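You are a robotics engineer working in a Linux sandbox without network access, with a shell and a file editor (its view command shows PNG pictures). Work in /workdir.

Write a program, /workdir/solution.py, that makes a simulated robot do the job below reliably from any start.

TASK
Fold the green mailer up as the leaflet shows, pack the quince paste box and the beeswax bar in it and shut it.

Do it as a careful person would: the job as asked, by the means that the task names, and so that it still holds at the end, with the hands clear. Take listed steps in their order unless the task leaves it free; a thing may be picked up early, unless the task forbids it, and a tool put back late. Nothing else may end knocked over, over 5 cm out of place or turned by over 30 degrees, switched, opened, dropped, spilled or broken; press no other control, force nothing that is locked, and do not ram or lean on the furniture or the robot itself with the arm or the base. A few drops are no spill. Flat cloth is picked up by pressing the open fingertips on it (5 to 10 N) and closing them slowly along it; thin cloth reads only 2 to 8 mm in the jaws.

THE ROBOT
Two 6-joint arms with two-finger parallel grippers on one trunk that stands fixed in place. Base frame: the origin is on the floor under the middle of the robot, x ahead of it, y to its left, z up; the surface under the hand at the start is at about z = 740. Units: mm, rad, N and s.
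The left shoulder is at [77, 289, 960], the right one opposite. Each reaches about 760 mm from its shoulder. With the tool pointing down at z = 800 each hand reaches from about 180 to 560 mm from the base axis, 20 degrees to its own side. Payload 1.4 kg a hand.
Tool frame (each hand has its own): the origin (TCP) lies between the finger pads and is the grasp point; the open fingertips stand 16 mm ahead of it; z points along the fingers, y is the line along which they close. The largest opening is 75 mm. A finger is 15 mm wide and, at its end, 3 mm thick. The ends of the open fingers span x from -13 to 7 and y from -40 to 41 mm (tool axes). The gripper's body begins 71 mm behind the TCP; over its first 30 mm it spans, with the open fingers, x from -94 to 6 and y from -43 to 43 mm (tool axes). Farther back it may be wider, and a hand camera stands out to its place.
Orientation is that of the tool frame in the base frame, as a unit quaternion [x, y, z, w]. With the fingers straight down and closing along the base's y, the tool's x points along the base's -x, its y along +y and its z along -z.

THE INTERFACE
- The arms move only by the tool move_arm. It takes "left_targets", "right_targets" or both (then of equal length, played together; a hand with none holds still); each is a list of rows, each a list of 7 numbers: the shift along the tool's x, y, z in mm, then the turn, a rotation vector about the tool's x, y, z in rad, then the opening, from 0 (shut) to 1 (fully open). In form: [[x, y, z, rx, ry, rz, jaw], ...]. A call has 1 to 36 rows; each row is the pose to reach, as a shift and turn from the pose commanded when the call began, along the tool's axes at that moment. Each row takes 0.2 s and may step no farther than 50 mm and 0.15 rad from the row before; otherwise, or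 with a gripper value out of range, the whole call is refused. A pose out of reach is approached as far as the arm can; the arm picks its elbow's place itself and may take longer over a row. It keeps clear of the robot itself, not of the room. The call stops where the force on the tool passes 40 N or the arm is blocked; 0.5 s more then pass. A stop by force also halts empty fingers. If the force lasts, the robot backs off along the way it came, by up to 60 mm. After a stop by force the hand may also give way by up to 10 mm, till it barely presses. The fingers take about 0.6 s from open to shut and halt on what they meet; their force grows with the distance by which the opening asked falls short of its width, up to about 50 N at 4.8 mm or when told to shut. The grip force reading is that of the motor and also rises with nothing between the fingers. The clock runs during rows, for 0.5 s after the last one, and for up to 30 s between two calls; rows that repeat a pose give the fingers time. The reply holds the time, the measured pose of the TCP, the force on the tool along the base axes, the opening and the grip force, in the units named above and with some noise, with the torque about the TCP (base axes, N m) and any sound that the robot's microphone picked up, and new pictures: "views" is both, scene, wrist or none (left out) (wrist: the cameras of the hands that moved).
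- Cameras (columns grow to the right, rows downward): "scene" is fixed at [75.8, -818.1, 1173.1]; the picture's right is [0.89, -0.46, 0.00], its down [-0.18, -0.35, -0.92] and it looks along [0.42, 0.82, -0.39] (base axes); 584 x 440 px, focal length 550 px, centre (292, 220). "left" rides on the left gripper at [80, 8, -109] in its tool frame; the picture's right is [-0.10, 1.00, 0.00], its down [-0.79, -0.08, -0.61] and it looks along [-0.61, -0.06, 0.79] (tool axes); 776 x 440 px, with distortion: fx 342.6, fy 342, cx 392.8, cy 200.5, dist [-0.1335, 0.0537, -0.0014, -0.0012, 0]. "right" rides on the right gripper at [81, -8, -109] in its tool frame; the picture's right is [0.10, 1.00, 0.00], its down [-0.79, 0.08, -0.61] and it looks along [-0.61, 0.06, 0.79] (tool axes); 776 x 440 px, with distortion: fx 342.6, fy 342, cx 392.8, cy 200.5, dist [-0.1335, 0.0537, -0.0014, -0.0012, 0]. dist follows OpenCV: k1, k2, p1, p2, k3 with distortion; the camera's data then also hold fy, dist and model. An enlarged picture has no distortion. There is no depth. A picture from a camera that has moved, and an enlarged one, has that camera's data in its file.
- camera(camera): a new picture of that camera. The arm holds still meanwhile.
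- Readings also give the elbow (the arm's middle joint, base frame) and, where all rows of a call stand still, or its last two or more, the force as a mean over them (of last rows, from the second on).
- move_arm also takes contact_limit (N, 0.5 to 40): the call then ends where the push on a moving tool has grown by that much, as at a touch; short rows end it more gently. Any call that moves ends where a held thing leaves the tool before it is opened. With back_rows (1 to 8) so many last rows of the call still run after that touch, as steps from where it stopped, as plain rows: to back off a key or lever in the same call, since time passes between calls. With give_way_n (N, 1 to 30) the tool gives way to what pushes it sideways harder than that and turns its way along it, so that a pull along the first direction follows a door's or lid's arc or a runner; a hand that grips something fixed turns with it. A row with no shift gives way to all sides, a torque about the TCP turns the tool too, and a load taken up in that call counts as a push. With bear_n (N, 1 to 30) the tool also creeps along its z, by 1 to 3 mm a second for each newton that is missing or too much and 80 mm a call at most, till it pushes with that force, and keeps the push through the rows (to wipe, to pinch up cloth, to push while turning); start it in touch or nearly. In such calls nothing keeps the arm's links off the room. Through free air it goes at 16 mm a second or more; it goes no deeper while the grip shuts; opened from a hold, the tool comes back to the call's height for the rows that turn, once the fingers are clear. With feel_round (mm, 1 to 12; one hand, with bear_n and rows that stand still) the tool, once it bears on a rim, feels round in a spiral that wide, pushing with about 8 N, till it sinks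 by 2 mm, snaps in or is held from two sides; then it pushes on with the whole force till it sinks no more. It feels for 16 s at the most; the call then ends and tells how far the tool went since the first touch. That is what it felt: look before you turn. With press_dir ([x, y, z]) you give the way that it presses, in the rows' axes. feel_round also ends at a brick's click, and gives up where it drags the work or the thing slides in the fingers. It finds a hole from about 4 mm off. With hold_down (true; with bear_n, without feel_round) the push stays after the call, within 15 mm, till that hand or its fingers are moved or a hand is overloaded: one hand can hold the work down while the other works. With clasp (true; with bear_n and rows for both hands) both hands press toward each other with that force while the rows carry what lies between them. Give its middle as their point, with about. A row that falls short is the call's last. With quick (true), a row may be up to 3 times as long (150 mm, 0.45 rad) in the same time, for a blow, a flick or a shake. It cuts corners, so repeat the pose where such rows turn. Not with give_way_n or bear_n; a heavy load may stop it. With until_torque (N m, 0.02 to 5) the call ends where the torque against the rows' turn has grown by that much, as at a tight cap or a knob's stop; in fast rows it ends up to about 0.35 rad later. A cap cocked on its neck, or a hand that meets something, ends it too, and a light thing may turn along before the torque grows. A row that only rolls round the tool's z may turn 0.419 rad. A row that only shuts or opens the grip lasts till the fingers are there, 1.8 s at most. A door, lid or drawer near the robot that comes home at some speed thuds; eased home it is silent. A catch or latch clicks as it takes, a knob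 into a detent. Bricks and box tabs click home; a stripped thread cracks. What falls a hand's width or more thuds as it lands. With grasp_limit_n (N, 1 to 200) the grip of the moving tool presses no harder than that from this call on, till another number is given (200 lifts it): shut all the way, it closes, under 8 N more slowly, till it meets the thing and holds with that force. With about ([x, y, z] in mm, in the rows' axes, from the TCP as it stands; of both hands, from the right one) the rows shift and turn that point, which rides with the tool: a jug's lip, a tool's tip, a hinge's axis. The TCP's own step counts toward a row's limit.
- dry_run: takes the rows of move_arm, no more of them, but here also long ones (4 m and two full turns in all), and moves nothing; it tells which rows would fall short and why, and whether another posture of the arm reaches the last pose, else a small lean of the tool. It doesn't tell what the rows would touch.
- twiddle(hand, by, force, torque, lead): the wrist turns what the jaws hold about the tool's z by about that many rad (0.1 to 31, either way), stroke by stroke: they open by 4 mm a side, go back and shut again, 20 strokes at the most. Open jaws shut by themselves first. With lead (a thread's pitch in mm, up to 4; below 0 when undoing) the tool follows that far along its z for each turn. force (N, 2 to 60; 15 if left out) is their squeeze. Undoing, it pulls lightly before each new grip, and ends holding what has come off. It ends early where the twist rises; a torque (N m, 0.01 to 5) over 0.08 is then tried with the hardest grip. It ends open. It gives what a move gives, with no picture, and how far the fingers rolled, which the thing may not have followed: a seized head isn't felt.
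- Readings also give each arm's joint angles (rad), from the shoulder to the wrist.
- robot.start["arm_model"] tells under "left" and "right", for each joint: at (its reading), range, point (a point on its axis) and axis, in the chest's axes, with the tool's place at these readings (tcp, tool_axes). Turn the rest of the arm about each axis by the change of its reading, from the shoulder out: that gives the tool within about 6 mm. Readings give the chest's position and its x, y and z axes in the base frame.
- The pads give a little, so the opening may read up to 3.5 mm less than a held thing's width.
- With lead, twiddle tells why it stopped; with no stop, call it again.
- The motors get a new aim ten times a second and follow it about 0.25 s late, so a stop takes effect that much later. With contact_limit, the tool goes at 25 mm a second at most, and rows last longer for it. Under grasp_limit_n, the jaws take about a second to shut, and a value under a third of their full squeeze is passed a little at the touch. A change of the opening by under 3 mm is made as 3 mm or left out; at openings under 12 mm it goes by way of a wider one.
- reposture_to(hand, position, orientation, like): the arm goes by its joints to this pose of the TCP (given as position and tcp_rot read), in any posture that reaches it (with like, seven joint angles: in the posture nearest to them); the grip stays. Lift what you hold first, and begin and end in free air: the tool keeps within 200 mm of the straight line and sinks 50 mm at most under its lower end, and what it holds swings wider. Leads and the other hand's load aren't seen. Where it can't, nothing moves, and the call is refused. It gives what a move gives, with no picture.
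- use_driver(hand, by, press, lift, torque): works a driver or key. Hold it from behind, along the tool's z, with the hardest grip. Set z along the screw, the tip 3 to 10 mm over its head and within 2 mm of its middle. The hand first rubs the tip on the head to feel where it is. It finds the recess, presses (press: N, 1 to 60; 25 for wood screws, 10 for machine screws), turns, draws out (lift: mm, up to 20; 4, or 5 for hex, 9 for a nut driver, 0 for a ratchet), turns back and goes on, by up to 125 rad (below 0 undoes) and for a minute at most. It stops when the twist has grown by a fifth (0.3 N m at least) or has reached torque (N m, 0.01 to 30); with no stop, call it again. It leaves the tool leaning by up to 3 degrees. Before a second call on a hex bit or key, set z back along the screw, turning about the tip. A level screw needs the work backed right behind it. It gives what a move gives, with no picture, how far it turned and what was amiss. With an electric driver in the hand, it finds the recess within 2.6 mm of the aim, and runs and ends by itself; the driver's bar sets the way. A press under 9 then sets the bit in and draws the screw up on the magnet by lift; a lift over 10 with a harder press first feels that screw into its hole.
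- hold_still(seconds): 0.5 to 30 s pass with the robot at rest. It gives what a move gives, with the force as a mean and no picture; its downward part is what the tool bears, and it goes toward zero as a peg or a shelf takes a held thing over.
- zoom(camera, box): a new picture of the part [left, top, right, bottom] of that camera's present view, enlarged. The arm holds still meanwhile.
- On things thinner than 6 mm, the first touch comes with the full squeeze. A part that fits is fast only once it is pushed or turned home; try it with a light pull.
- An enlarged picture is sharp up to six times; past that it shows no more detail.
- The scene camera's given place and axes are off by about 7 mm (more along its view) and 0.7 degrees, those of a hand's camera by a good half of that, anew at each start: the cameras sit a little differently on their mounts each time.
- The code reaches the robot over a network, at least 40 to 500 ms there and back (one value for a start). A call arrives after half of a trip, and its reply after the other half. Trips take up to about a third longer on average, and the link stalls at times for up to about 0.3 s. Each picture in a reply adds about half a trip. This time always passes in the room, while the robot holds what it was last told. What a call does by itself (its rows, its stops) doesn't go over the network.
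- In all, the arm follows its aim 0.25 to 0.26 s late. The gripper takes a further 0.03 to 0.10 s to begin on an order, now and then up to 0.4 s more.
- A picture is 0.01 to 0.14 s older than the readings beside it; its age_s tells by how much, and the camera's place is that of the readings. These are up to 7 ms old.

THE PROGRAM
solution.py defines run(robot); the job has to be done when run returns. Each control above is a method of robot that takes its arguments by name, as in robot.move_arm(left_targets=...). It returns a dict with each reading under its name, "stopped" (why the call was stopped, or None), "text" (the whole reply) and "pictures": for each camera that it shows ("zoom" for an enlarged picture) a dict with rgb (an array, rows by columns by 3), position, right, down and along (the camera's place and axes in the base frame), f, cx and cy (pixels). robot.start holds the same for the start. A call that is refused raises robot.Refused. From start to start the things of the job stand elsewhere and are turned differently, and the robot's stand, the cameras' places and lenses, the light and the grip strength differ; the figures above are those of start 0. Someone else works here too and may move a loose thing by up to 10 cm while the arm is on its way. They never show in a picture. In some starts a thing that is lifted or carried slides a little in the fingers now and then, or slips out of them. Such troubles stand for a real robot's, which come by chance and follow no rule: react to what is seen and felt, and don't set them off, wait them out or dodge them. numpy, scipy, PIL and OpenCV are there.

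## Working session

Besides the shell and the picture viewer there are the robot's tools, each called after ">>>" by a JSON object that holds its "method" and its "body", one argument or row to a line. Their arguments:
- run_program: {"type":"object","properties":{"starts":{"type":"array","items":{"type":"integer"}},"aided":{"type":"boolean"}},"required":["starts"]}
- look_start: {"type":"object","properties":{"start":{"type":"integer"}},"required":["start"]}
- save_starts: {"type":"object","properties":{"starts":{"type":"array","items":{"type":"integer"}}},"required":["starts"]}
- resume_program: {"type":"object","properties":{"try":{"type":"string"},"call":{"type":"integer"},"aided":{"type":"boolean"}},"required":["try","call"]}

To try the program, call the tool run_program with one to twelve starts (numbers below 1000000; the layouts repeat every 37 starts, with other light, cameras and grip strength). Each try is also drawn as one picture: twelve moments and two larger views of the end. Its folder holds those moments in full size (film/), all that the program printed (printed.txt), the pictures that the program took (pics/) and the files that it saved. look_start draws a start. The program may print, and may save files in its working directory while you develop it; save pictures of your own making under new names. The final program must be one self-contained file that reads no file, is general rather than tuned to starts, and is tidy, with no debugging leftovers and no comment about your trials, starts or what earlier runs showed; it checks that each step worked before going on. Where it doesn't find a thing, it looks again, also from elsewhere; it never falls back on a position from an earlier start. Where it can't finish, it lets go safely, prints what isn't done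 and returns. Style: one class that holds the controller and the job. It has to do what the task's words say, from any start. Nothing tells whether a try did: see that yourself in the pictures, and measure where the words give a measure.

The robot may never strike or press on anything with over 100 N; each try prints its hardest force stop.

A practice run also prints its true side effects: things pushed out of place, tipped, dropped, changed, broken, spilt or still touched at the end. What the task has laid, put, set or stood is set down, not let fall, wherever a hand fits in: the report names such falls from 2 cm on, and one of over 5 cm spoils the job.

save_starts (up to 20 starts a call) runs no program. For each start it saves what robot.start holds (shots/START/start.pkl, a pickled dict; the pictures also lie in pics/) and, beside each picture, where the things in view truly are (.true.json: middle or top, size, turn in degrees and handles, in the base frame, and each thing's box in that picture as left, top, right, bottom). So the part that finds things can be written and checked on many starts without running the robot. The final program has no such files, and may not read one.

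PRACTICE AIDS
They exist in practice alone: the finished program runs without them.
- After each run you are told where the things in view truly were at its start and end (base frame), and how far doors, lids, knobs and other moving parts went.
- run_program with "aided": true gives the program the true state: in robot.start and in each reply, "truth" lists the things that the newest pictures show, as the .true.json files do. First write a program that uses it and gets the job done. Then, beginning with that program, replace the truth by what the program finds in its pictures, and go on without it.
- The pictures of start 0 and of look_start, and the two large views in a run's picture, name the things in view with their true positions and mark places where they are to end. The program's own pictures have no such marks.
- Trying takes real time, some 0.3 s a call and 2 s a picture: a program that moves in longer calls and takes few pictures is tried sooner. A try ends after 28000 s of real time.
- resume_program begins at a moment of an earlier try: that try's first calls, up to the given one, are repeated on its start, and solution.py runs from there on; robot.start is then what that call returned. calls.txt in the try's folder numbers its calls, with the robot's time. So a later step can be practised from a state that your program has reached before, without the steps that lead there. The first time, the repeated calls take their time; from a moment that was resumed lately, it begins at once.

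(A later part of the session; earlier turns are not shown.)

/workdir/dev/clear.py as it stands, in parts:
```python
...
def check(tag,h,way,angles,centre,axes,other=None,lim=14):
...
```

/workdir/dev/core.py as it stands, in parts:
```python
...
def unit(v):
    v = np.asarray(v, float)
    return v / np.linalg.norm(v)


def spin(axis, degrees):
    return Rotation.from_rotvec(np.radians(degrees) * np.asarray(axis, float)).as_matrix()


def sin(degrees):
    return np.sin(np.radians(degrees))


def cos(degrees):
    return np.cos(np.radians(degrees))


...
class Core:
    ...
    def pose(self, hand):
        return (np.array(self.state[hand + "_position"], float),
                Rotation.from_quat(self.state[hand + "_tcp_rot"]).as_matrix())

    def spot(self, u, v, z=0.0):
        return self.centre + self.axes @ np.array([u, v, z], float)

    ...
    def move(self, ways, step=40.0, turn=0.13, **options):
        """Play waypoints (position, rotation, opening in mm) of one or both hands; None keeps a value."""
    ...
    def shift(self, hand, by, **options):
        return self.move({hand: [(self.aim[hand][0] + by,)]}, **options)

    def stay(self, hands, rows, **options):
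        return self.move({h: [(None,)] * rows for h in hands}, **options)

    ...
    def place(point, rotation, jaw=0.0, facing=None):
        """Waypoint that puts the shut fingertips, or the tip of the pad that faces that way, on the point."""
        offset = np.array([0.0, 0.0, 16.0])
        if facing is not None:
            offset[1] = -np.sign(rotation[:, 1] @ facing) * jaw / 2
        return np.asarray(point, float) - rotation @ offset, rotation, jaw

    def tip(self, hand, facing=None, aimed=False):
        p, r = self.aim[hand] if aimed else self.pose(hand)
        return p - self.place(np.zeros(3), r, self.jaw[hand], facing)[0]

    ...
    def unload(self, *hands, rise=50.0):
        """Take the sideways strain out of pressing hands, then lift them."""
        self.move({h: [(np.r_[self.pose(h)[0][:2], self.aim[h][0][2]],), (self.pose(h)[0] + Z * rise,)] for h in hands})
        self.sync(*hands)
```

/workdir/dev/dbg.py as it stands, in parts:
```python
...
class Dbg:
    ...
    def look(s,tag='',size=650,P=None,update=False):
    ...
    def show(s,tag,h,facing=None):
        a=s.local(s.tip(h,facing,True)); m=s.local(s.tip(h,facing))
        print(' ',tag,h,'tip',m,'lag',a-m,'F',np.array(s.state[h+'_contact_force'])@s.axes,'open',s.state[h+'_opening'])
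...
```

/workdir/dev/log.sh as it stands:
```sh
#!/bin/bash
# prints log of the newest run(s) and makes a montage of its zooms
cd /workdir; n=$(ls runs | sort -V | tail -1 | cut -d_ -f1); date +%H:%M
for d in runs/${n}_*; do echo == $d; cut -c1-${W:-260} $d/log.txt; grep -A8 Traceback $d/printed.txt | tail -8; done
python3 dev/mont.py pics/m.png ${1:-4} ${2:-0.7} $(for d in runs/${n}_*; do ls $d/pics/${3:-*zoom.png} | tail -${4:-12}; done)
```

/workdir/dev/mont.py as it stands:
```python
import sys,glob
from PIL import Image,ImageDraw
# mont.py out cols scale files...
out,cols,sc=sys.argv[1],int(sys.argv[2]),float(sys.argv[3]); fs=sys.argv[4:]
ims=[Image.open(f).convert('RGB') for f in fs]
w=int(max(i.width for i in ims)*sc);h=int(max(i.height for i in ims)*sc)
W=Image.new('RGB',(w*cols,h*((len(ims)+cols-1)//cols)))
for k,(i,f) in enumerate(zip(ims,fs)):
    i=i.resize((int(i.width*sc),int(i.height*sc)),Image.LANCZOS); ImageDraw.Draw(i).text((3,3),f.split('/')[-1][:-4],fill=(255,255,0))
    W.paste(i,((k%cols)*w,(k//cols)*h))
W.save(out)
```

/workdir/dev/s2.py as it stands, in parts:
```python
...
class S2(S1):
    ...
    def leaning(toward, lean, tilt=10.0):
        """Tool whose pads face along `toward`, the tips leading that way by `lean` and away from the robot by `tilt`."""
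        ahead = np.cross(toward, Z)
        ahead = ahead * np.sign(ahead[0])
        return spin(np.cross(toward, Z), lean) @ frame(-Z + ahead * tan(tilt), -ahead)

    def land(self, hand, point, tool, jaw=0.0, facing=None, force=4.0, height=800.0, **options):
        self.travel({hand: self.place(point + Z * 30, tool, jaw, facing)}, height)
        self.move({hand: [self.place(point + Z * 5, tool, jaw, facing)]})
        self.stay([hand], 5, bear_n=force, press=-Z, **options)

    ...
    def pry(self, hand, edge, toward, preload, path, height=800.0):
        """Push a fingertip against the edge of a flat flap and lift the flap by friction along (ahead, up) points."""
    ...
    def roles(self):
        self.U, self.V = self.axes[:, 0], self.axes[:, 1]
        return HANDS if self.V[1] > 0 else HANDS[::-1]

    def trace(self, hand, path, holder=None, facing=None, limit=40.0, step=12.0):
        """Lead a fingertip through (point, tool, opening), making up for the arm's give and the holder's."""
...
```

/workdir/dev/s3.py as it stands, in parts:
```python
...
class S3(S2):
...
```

>>> {"method": "resume_program", "body": {
  "try": "041_start0",
  "call": 213,
  "aided": true
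}}

```text
start 0: the program ran to its end; ended at 315 s after 24 calls; force stops 1, the hardest at 41 N; side effects: farm box left inner is still touched; picture: runs/045_start0/film.png
truly, at the start (base frame, mm): green mailer middle [433.0, -103.0, 741.0], turned -14.0 degrees; quince paste box middle [486.0, 309.0, 749.0], turned 53.0 degrees; green mailer inside top [434.0, -99.0, 743.0], turned -14.0 degrees; beeswax bar middle [346.0, -350.0, 749.0], turned -18.0 degrees; green mailer left lid wing middle [371.0, 101.0, 741.0], turned to 0.0 degrees (shut 90.0, open 0.0); green mailer left back ear middle [338.0, 14.0, 741.0], turned to 0.0 degrees (shut 90.0, open 0.0); green mailer left front ear middle [293.0, -161.0, 741.0], turned to -0.0 degrees (shut 90.0, open 0.0); green mailer left outer wall middle [306.0, -71.0, 741.0], turned to -0.0 degrees (shut 90.0, open 0.0); green mailer lid middle [478.0, 73.0, 741.0], turned to -0.0 degrees (shut 90.0, open 0.0); green mailer left wall top middle [272.0, -62.0, 741.0], turned to 0.0 degrees (shut 90.0, open 0.0); green mailer left inner wall middle [237.0, -53.0, 741.0], turned to 0.0 degrees (shut 90.0, open 0.0); green mailer back wall middle [456.0, -14.0, 741.0], turned to -0.0 degrees (shut 90.0, open 0.0); green mailer front wall middle [411.0, -192.0, 741.0], turned to 0.0 degrees (shut 90.0, open 0.0); green mailer tuck flap middle [499.0, 156.0, 741.0], turned to -0.0 degrees (shut 90.0, open 0.0); green mailer right lid wing middle [586.0, 45.0, 741.0], turned to 0.0 degrees (shut 90.0, open 0.0); green mailer right front ear middle [528.0, -221.0, 741.0], turned to -0.0 degrees (shut 90.0, open 0.0)
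truly, at the end (base frame, mm): green mailer middle [429.0, 8.0, 741.0], turned -92.0 degrees; quince paste box middle [488.0, 462.0, 749.0], turned 0.0 degrees; green mailer inside top [433.0, 8.0, 743.0], turned -92.0 degrees; beeswax bar middle [491.0, -454.0, 749.0], turned 1.0 degrees; green mailer left inner wall middle [432.0, 87.0, 786.0], turned to 111.7 degrees (shut 90.0, open 0.0); green mailer left outer wall middle [433.0, 108.0, 774.0], turned to 87.8 degrees (shut 90.0, open 0.0); green mailer left wall top middle [433.0, 107.0, 809.0], turned to 36.1 degrees (shut 90.0, open 0.0); green mailer right front ear middle [394.0, -87.0, 772.0], turned to 85.2 degrees (shut 90.0, open 0.0); green mailer right back ear middle [461.0, -88.0, 775.0], turned to 89.0 degrees (shut 90.0, open 0.0); green mailer left back ear middle [468.0, 102.0, 775.0], turned to 89.2 degrees (shut 90.0, open 0.0); green mailer right outer wall middle [424.0, -122.0, 742.0], turned to 0.0 degrees (shut 90.0, open 0.0); green mailer front wall middle [371.0, 11.0, 774.0], turned to 91.2 degrees (shut 90.0, open 0.0); green mailer back wall middle [491.0, 6.0, 774.0], turned to 85.3 degrees (shut 90.0, open 0.0); green mailer right wall top middle [423.0, -158.0, 742.0], turned to 0.0 degrees (shut 90.0, open 0.0); green mailer left lid wing middle [509.0, 117.0, 863.0], turned to -1.0 degrees (shut 90.0, open 0.0); green mailer right inner wall middle [422.0, -194.0, 742.0], turned to -0.0 degrees (shut 90.0, open 0.0)
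truly, parts that move: green mailer left lid wing turns from 90 (shut) to 0 (open) degrees: 0 at the start, -1 to 0.4 on the way, -1 at the end; green mailer left back ear turns from 90 (shut) to 0 (open) degrees: 0 at the start, -48.1 to 150 on the way, 89.2 at the end; green mailer left front ear turns from 90 (shut) to 0 (open) degrees: -0 at the start, -63.7 to 160.3 on the way, 89.4 at the end; green mailer left outer wall turns from 90 (shut) to 0 (open) degrees: -0 at the start, -0 to 90.5 on the way, 87.8 at the end; green mailer lid turns from 90 (shut) to 0 (open) degrees: -0 at the start, -38.6 to 60.7 on the way, -7 at the end; green mailer left wall top turns from 90 (shut) to 0 (open) degrees: 0 at the start, -0.5 to 52.9 on the way, 36.1 at the end; green mailer left inner wall turns from 90 (shut) to 0 (open) degrees: 0 at the start, -0.1 to 131.3 on the way, 111.7 at the end; green mailer back wall turns from 90 (shut) to 0 (open) degrees: -0 at the start, -0.1 to 153.1 on the way, 85.3 at the end
```

```bash
cd /workdir; bash dev/log.sh 4 0.7 '*zoom.png' 8 | sed "s/'\(rfe\|rbe\|tf\|llw\|l\)': -\?[0-9]*,\? \?//g"
```

```text
18:45
== runs/045_start0
# start t None box [433.0, 1.0, 741.0] -90.0 0 {'lwt': 24, 'liw': 76, 'low': 90, 'lfe': 90, 'lbe': 90, 'fw': 92, 'bw': 84, }
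    at [-63, -10, 69] err [-1, 0, 1] lag [1, 0, -7] F [0, -2, 3] holder [45, -14, 6] [4, -5, 24]
    at [-77, -10, 61] err [-5, 0, -7] lag [5, 0, -1] F [-5, -4, 4] holder [45, -14, 6] [3, -4, 24]
# lean t None box [433.0, 1.0, 741.0] -90.0 0 {'lwt': 19, 'liw': 107, 'low': 82, 'lfe': 90, 'lbe': 88, 'fw': 92, 'bw': 84, }
  iron left tip [-71.3 -10.5  57.8] lag [10.   0.1 -2.2] F [-17.9  -5.4  14.5] open 47.3
# iron t None box [434.0, -1.0, 741.0] -90.0 0 {'lwt': 18, 'liw': 111, 'low': 85, 'lfe': 90, 'lbe': 89, 'fw': 92, 'bw': 84, }
  iron left tip [-69.9 -10.1  57. ] lag [ 8.6 -0.3 -6. ] F [-20.8  -3.1  18.7] open 49.9
# iron t None box [435.0, -4.0, 741.0] -90.0 0 {'lwt': 14, 'liw': 113, 'low': 84, 'lfe': 90, 'lbe': 88, 'fw': 92, 'bw': 85, }
  !! 303.9 ['stopped in row 6 (left hand): the force on the tool passed its limit at 41 N (the readings are from after the stop); the commanded pose is now the measured one']
  iron left tip [-70.6  -8.   59.6] lag [0. 0. 0.] F [-6.5  0.7  7. ] open 51.5
# iron t None box [438.0, -8.0, 742.0] -89.0 0 {'lwt': 12, 'liw': 112, 'low': 82, 'lfe': 90, 'lbe': 88, 'fw': 92, 'bw': 85, }
  eased left tip [-70.2  -7.7  60.6] lag [-0.4 -0.3  4. ] F [-7.5  1.2  3.5] open 50.4
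# eased t None box [438.0, -8.0, 741.0] -89.0 0 {'lwt': 12, 'liw': 112, 'low': 81, 'lfe': 90, 'lbe': 88, 'fw': 92, 'bw': 85, }
    at [-55, -7, 54] err [4, -3, 2] lag [-4, 2, 3] F [-1, 1, -1] holder [52, -8, 8] [1, -1, 6]
  !! 308.1 ['stopped in row 3 (left hand): the held thing left the tool; the commanded pose is now the measured one']
    at [-55, -5, 42] err [4, 0, 0] lag [0, 0, 0] F [0, -1, 1] holder [53, -8, 9] [1, 0, 3]
# roll t None box [438.0, -9.0, 741.0] -89.0 0 {'lwt': 17, 'liw': 119, 'low': 86, 'lfe': 89, 'lbe': 89, 'fw': 92, 'bw': 85, }
    at [-65, -4, 36] err [1, 1, 2] lag [-1, -1, -2] F [-1, -2, 2] holder [53, -8, 9] [0, 0, 2]
  !! 311.5 ['stopped in row 1 (left hand): the held thing left the tool; the commanded pose is now the measured one']
    at [-75, -2, 31] err [1, 2, 2] lag [0, 0, 0] F [0, -1, 0] holder [52, -7, 9] [1, -2, 1]
# roll t None box [438.0, -8.0, 741.0] -90.0 0 {'lwt': 39, 'liw': 127, 'low': 90, 'lfe': 90, 'lbe': 90, 'fw': 91, 'bw': 86, }
  pinched left tip [-94.9  -9.5  29.8] lag [-1.1 -0.5 -0.8] F [ 1.5  3.3 -1.7] open 9.4
# pinched t None box [430.0, 2.0, 742.0] -91.0 0 {'lwt': 53, 'liw': 125, 'low': 90, 'lfe': 90, 'lbe': 90, 'fw': 91, 'bw': 86, }
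# open t None box [429.0, 8.0, 741.0] -92.0 0 {'lwt': 36, 'liw': 112, 'low': 88, 'lfe': 89, 'lbe': 89, 'fw': 91, 'bw': 85, }
```

```bash
cd /workdir
cat > dev/s4.py <<'E'
from s3 import *
class S4(S3):
    def raise_path(self, s, v=-14):
        inward = -s * self.U
        path = [(self.spot(s * (98 + 105 * cos(a)), v, 1 + 105 * sin(a)), self.leaning(inward, 45, a / 6), 0) for a in (15, 35, 55, 75)]
        return path + [(self.spot(s * u, v, z), self.leaning(inward, lean, 18), 0)
                       for u, v, z, lean in ((102, -25, 100, 56), (88, -36, 95, 68), (80, -42, 88, 78), (79, -42, 78, 78))]

    def swing_path(self, s):
        return [(self.spot(s * (92 - 49 * cos(a) - 2 * sin(a)), 2, 69 - 49 * sin(a) + 2 * cos(a)), self.leaning(s * self.U, np.interp(a, (0, 60), (34, 28)), 24), 0)
                for a in (-10, 15, 40, 60, 78, 92)]

    def lift_side(self, s, worker, holder):
        inward = -s * self.U
        self.pry(worker, self.spot(232 * s, -14), inward, 38, [(0, 0), (2, 30), (12, 55), (26, 75)])
        self.look('side rest', 600, update=True)
        self.anchor = self.tip(holder)
        self.land(worker, self.spot(246 * s, -14), self.leaning(inward, 45, 0), force=2.5, height=810)
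        self.shift(worker, inward * 36, step=3, bear_n=2, press=-Z)
        self.show('under', worker)
        self.shift(worker, Z * 12)
        self.trace(worker, self.raise_path(s)[:4], holder, step=20)

    def lock_side(self, s, worker, holder):
        inward = -s * self.U; P = self.spot(80 * s, 0, 50)
        self.trace(worker, self.raise_path(s)[4:], holder, limit=20, step=20)
        self.look('over', 400, P)
        self.stay([worker], 6, bear_n=14, press=unit(inward * 0.5 - Z), hold_down=True)
        self.show('iron', worker); self.look('iron', 400, P, update=True)
        self.anchor = self.tip(worker)
        path = self.swing_path(s)
        self.unload(holder, rise=85)
        self.move({holder: [self.place(self.spot(-10 * s, 2, 112), path[0][1]), self.place(self.spot(42 * s, 2, 112), path[0][1])]})
        self.trace(holder, path[:3], worker, limit=15, step=20); self.look('swing', 400, P)
        self.trace(holder, path[3:], worker, limit=22, step=20); self.look('swung', 400, P)
        for force in (22, 30):
            self.stay([worker], 5, bear_n=force, press=-Z, hold_down=True)
            self.show('iron', worker); self.look('iron', 400, P)
        self.shift(holder, -inward * 12, step=4); self.show('pushed', holder); self.look('pushed', 400, P)
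        self.move({holder: [(self.pose(holder)[0] + inward * 25,)]}); self.look('pusher off', 400, P)
        self.unload(worker, rise=30); self.look('let go', 400, P, update=True)
E
cat > dev/d_side.py <<'E'
from clear import *
from s4 import S4
for cx in (400,435):
  c=np.array([cx,0,740.]); ax=spin(Z,-90); s=1
  j=S4.__new__(S4); j.centre=c; j.axes=ax; j.roles()
  base={'front':88,'back':88,'front ear':88,'back ear':88,('outer',-1):90,('rim',-1):90,('inner',-1):90}
  hold=('left',j.place(j.spot(-44,-14,3),j.leaning(j.U,8,19)))
  ra=j.raise_path(1)
  for p,a in zip(ra[3:],(-15,0,25,45,70)): check(f'a{a}','right',j.place(*p),{**base,('outer',1):min(90,90+a),('rim',1):max(a,0)/2,('inner',1):max(a,0)/2},c,ax,hold)
  iron=('right',j.place(j.spot(79,-42,72),ra[-1][1]))
  for p,a in zip(j.swing_path(1),(-10,15,40,60,78,90)): check(f's{a}','left',j.place(*p),{**base,('outer',1):90,('rim',1):80,('inner',1):10+a},c,ax,iron)
E
cd dev; python3 d_side.py | cut -c1-260
```

```text
a-15 slack 0.77 low 126 maxx 479 f1-inner+ 1@[128, -13, 111]
a0 slack 0.56 low 105 maxx 445 f1-inner+ 1@[99, -32, 101]
a25 slack 0.45 low 80 maxx 431 f1-inner+ 1@[85, -43, 97]
a45 slack 0.22 low 58 maxx 425 f2-rim+ 14; f1-inner+ 1@[80, -42, 88]
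a70 slack 0.18 low 48 maxx 425 f2-front 12; f2-frontear+ 13; f2-outer+ 11; f2-rim+ 5@[93, -54, 76]; f2-inner+ 1@[86, -34, 76]
s-10 slack 0.73 low 117 maxx 459 f1-lid 6; f2-tuck 7; f1-inner+ 1@[42, 2, 78]
s15 slack 0.73 low 98 maxx 459 f1-lid 5; f1-inner+ 1@[46, -4, 56]
s40 slack 0.73 low 82 maxx 459 f1-lid 5@[-19, 59, 117]; f1-inner+ 1@[52, -4, 35]
s60 slack 0.73 low 73 maxx 459 f1-lid 4@[-4, 59, 108]; f2-inner+ 1@[68, 2, 29]; f2-Of1 24; f2-Of2 25
s78 slack 0.73 low 67 maxx 459 f1-lid 4@[10, 59, 102]; f2-frontear+ 13; f2-inner+ 1@[83, 2, 23]; f2-Of1 11; f2-Of2 12
s90 slack 0.73 low 66 maxx 459 f1-lid 4@[22, 59, 101]; f2-frontear+ 2@[96, -4, 19]; f2-backear+ 4@[93, 8, 24]; f2-outer+ 3@[96, -4, 19]; f2-rim+ 9; f1-inner+ 0@[92, 2, 20]; f2-Of1 4@[83, -30, 78]; f2-Of2 6
a-15 slack 0.81 low 126 maxx 514 f1-inner+ 1@[128, -13, 111]
a0 slack 0.70 low 105 maxx 481 f1-inner+ 1@[99, -32, 101]
a25 slack 0.54 low 80 maxx 466 f1-inner+ 1@[85, -43, 97]
a45 slack 0.36 low 58 maxx 460 f2-rim+ 14; f1-inner+ 1@[80, -42, 88]
a70 slack 0.32 low 48 maxx 460 f2-front 12; f2-frontear+ 13; f2-outer+ 11; f2-rim+ 5@[93, -54, 76]; f2-inner+ 1@[86, -34, 76]
s-10 slack 1.08 low 117 maxx 494 f1-lid 6; f2-tuck 7; f1-inner+ 1@[42, 2, 78]
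s15 slack 1.08 low 98 maxx 494 f1-lid 5; f1-inner+ 1@[46, -4, 56]
s40 slack 1.08 low 82 maxx 494 f1-lid 5@[-19, 59, 117]; f1-inner+ 1@[52, -4, 35]
s60 slack 1.08 low 73 maxx 494 f1-lid 4@[-4, 59, 108]; f2-inner+ 1@[68, 2, 29]; f2-Of1 24; f2-Of2 25
s78 slack 1.08 low 67 maxx 494 f1-lid 4@[10, 59, 102]; f2-frontear+ 13; f2-inner+ 1@[83, 2, 23]; f2-Of1 11; f2-Of2 12
s90 slack 1.08 low 66 maxx 494 f1-lid 4@[22, 59, 101]; f2-frontear+ 2@[96, -4, 19]; f2-backear+ 4@[93, 8, 24]; f2-outer+ 3@[96, -4, 19]; f2-rim+ 9; f1-inner+ 0@[92, 2, 20]; f2-Of1 4@[83, -30, 78]; f2-Of2 6
```

```bash
cd /workdir; ls; wc -l dev/*.py; cat solution.py
```

```text
dev
pics
runs
shots
solution.py
start0
   21 dev/clear.py
  211 dev/core.py
   21 dev/d_ears.py
   11 dev/d_side.py
    9 dev/d_sq.py
   10 dev/d_sq2.py
   52 dev/dbg.py
   45 dev/hand.py
   26 dev/kin.py
  118 dev/lib.py
   11 dev/mont.py
   15 dev/probe_fit.py
   33 dev/probe_fit2.py
   14 dev/probe_fit3.py
   16 dev/probe_fit4.py
   11 dev/rect.py
   84 dev/s1.py
  106 dev/s2.py
   87 dev/s3.py
   41 dev/s4.py
   24 dev/top.py
  966 total
import sys
sys.path.insert(0,'/workdir/dev')
from dbg import *
from s4 import *
class J(Dbg,S4): pass
def run(robot):
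    j=J(robot); j.look('start',update=True); j.roles(); w='left'; h='right'; s=-1; j.jaw[w]=62; j.anchor=j.tip(h)
    inward=-s*j.U; P=j.spot(-80,0,50)
    j.aim[w]=(j.aim[w][0]-Z*5,j.aim[w][1])
    def go(pts,limit=16): j.trace(w,[(j.spot(s*u,-10,z),j.leaning(inward,lean,tilt),jaw) for u,z,lean,jaw,tilt in pts],h,facing=-inward,limit=limit,step=15)
    go([(62,68,42,62,12),(72,68,62,48,6)]); j.look('lean',400,P)
    j.shift(w,inward*10)
    for n in (12,22,30):
        j.stay([w],6,bear_n=n,press=-Z); j.show('iron',w,-inward); j.look('iron',400,P)
    j.shift(w,Z*5); j.show('eased',w,-inward); j.look('eased',400,P)
    go([(66,52,42,50,12),(66,42,22,40,18)]); j.look('roll',400,P)
    go([(74,34,9,28,18),(83,29,4,17,18)]); j.look('roll',400,P)
    j.move({w:[j.place(j.spot(96*s,-10,29),j.leaning(inward,0,18),0)]*4},grasp_limit_n=25); j.show('pinched',w); j.look('pinched',400,P)
    j.move({w:[(j.pose(w)[0],None,40)]*3},grasp_limit_n=200); j.look('open',400,P)
```

```bash
cd /workdir; cat dev/core.py
```

```text
import numpy as np
import cv2
from scipy.spatial.transform import Rotation

HANDS = ("left", "right")
SIDE = {"left": 1, "right": -1}
X, Y, Z = np.eye(3)
TABLE = 740.0
CARD = 3.0
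OPEN = 75.0
STIFF = 4.0


def unit(v):
    v = np.asarray(v, float)
    return v / np.linalg.norm(v)


def spin(axis, degrees):
    return Rotation.from_rotvec(np.radians(degrees) * np.asarray(axis, float)).as_matrix()


def sin(degrees):
    return np.sin(np.radians(degrees))


def cos(degrees):
    return np.cos(np.radians(degrees))


def tan(degrees):
    return np.tan(np.radians(degrees))


def wrap(degrees):
    return (degrees + 180) % 360 - 180


def frame(z, x):
    z = unit(z)
    x = unit(np.asarray(x, float) - z * (np.asarray(x, float) @ z))
    return np.column_stack([x, np.cross(z, x), z])


HALF = [(0, -124), (95, -124), (125, -119.5), (149.5, -106), (149.5, -60), (164, -60), (164, -56), (232, -53.5), (232, 53.5), (164, 56),
        (164, 60), (149.5, 60), (149.5, 106), (125, 119.5), (87, 125), (109, 134), (128.5, 150.5), (142, 174.5), (142, 212.5),
        (87, 231.5), (87, 238.5), (82.5, 238.5), (82.5, 279), (77, 291.5), (64.5, 297), (0, 297)]
OUTLINE = np.array(HALF + [(-u, v) for u, v in HALF[-2:0:-1]], float)


def both_sides(half):
    return half + [(-u, v) for u, v in half[::-1]]


def net():
    """The mailer's panels: name -> (parent, point on the hinge, way out from the hinge, corners), all as they lie flat."""
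    panels = {"base": (None, None, None, both_sides([(98.2, -59), (98.2, 59)])),
              "front": ("base", (0, -59), -Y, both_sides([(95, -59), (95, -124)])),
              "back": ("base", (0, 59), Y, both_sides([(95, 59), (95, 124)])),
              "lid": ("back", (0, 124), Y, both_sides([(87, 124), (87, 238.5)])),
              "tuck": ("lid", (0, 238.5), Y, both_sides([(82.5, 238.5), (82.5, 279), (77, 291.5), (64.5, 297)]))}
    ear = [(95, 62), (149.5, 62), (149.5, 106), (125, 119.5), (95, 122)]
    for s in (1, -1):
        for name, parent, corners in (
                ("front ear", "front", [(u, -v) for u, v in ear]), ("back ear", "back", ear),
                ("wing", "lid", [(87, 125), (109, 134), (128.5, 150.5), (142, 174.5), (142, 212.5), (87, 231.5)]),
                ("outer", "base", [(98.2, -60), (163.3, -60), (163.3, 60), (98.2, 60)]),
                ("rim", ("outer", s), [(163.3, -56), (170.2, -56), (170.2, 56), (163.3, 56)]),
                ("inner", ("rim", s), [(170.2, -55), (232, -53.5), (232, 53.5), (170.2, 55)])):
            panels[name, s] = (parent, (s * corners[0][0], 0), s * X, [(s * u, v) for u, v in corners])
    return panels


NET = net()


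def folded(angles):
    """Each panel's (rotation, offset) in the mailer's frame for these crease angles; a bare name sets both sides."""
    frames = {"base": (np.eye(3), np.zeros(3))}
    for name, (parent, hinge, way, _) in list(NET.items())[1:]:
        turn = spin(np.cross(way, Z), angles.get(name, angles.get(name[0], 0)))
        hinge = np.array([*hinge, CARD / 2])
        rotation, offset = frames[parent]
        frames[name] = (rotation @ turn, offset + rotation @ (hinge - turn @ hinge))
    return frames


class Core:
    def __init__(self, robot):
        self.robot = robot
        self.state = robot.start
        self.aim = {h: self.pose(h) for h in HANDS}
        self.jaw = {h: min(OPEN, self.state[h + "_opening"]) for h in HANDS}
        self.centre = None
        self.axes = None

    def pose(self, hand):
        return (np.array(self.state[hand + "_position"], float),
                Rotation.from_quat(self.state[hand + "_tcp_rot"]).as_matrix())

    def spot(self, u, v, z=0.0):
        return self.centre + self.axes @ np.array([u, v, z], float)

    def local(self, point):
        return (np.asarray(point, float) - self.centre) @ self.axes

    @property
    def yaw(self):
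        return np.degrees(np.arctan2(self.axes[1, 0], self.axes[0, 0]))

    def move(self, ways, step=40.0, turn=0.13, **options):
        """Play waypoints (position, rotation, opening in mm) of one or both hands; None keeps a value."""
        rows = {h: [] for h in ways}
        now = {h: (*self.aim[h], self.jaw[h]) for h in ways}
        for i in range(max(map(len, ways.values()))):
            goal = {}
            for h, way in ways.items():
                point = (*way[min(i, len(way) - 1)], None, None)
                goal[h] = tuple(now[h][k] if point[k] is None else point[k] for k in range(3))
            twist = {h: Rotation.from_matrix(now[h][1].T @ goal[h][1]).as_rotvec() for h in ways}
            count = int(np.ceil(max(max(np.linalg.norm(goal[h][0] - now[h][0]) / step,
                                        np.linalg.norm(twist[h]) / turn, 1e-3) for h in ways)))
            for h in ways:
                for t in np.arange(1, count + 1) / count:
                    rows[h].append((now[h][0] + (goal[h][0] - now[h][0]) * t,
                                    now[h][1] @ Rotation.from_rotvec(twist[h] * t).as_matrix(), goal[h][2]))
            now = goal
        press = options.pop("press", None)
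        for first in range(0, len(rows[h]), 36):
            for h in ways:
                p0, r0 = self.aim[h]
                part = rows[h][first:first + 36]
                options[h + "_targets"] = [[*map(float, (p - p0) @ r0), *map(float, Rotation.from_matrix(r0.T @ r).as_rotvec()),
                                            float(np.clip(jaw / OPEN, 0, 1))] for p, r, jaw in part]
                self.aim[h], self.jaw[h] = part[-1][:2], part[-1][2]
                if press is not None:
                    options["press_dir"] = [float(a) for a in press @ r0]
            self.state = self.robot.move_arm(views="none", **options)
            self.note()
            if self.state["stopped"] or "out of reach" in self.state["text"]:
                for h in ways:
                    self.aim[h] = self.pose(h)
                return False
            for h in ways if press is not None else ():
                crept = (self.aim[h][0] - self.pose(h)[0])[2] + options["bear_n"] / STIFF
                self.aim[h] = (self.aim[h][0] - press * crept / press[2], self.aim[h][1])
        return True

    def note(self):
        pass

    def sync(self, *hands):
        for h in hands:
            self.aim[h] = self.pose(h)

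    def shift(self, hand, by, **options):
        return self.move({hand: [(self.aim[hand][0] + by,)]}, **options)

    def stay(self, hands, rows, **options):
        return self.move({h: [(None,)] * rows for h in hands}, **options)

    @staticmethod
    def place(point, rotation, jaw=0.0, facing=None):
        """Waypoint that puts the shut fingertips, or the tip of the pad that faces that way, on the point."""
        offset = np.array([0.0, 0.0, 16.0])
        if facing is not None:
            offset[1] = -np.sign(rotation[:, 1] @ facing) * jaw / 2
        return np.asarray(point, float) - rotation @ offset, rotation, jaw

    def tip(self, hand, facing=None, aimed=False):
        p, r = self.aim[hand] if aimed else self.pose(hand)
        return p - self.place(np.zeros(3), r, self.jaw[hand], facing)[0]

    @staticmethod
    def slack(hand, position, rotation):
        """How far (rad) the arm stays from its limits at this pose; below 0 where it cannot get there."""
        z = rotation[:, 2]
        wrist = position - 166.7 * z - 43.8 * rotation[:, 0] - (60, 300 * SIDE[hand], 960)
        out = unit(wrist * (1, 1, 0))
        pitch = np.arctan2(z @ out, z[2]) % (2 * np.pi)
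        link = out * np.sin(pitch) + Z * np.cos(pitch)
        axis = out * np.cos(pitch) - Z * np.sin(pitch)
        yaw = np.arctan2(np.cross(link, z) @ axis, link @ z)
        roll = np.arctan2(np.cross(axis, rotation[:, 0]) @ z, axis @ rotation[:, 0])
        r, h = (wrist - 74 * link) @ out - 20, (wrist - 74 * link)[2]
        bend = (r * r + h * h - 264 ** 2 - 252.2 ** 2) / (2 * 264 * 252.2)
        if bend > 1:
            return 1 - bend
        bend = np.arccos(max(bend, -1))
        shoulder = np.arctan2(r, h) - np.arctan2(252.2 * np.sin(bend), 264 + 252.2 * np.cos(bend))
        camera, body = position + rotation @ (87, 0, -119), position + rotation @ (-40, 0, -82)
        trunk = min(max(camera[0] - 195, camera[2] - 885), max(body[0] - 235, body[2] - 900)) / 100
        return min(bend - 0.2, 1.536 - abs(pitch - shoulder - bend - 0.24), 1.536 - abs(yaw), 2.059 - abs(roll), trunk)

    def travel(self, goals, height):
        """Up to the height, across and down to each hand's waypoint."""
        ways = {}
        for h, (p, r, jaw) in goals.items():
            here = self.aim[h][0]
            ways[h] = [(np.r_[here[:2], max(here[2], height)],), (np.r_[p[:2], max(p[2], height)], r, jaw), (p,)]
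        done = self.move(ways, step=48, turn=0.145)
        self.sync(*goals)
        return done

    def rest(self, *hands, height=880.0):
        self.travel({h: (np.array([340, 330 * SIDE[h], 900.0]), frame(-Z + X * tan(10), -X), OPEN) for h in hands}, height)

    def unload(self, *hands, rise=50.0):
        """Take the sideways strain out of pressing hands, then lift them."""
        self.move({h: [(np.r_[self.pose(h)[0][:2], self.aim[h][0][2]],), (self.pose(h)[0] + Z * rise,)] for h in hands})
        self.sync(*hands)
```

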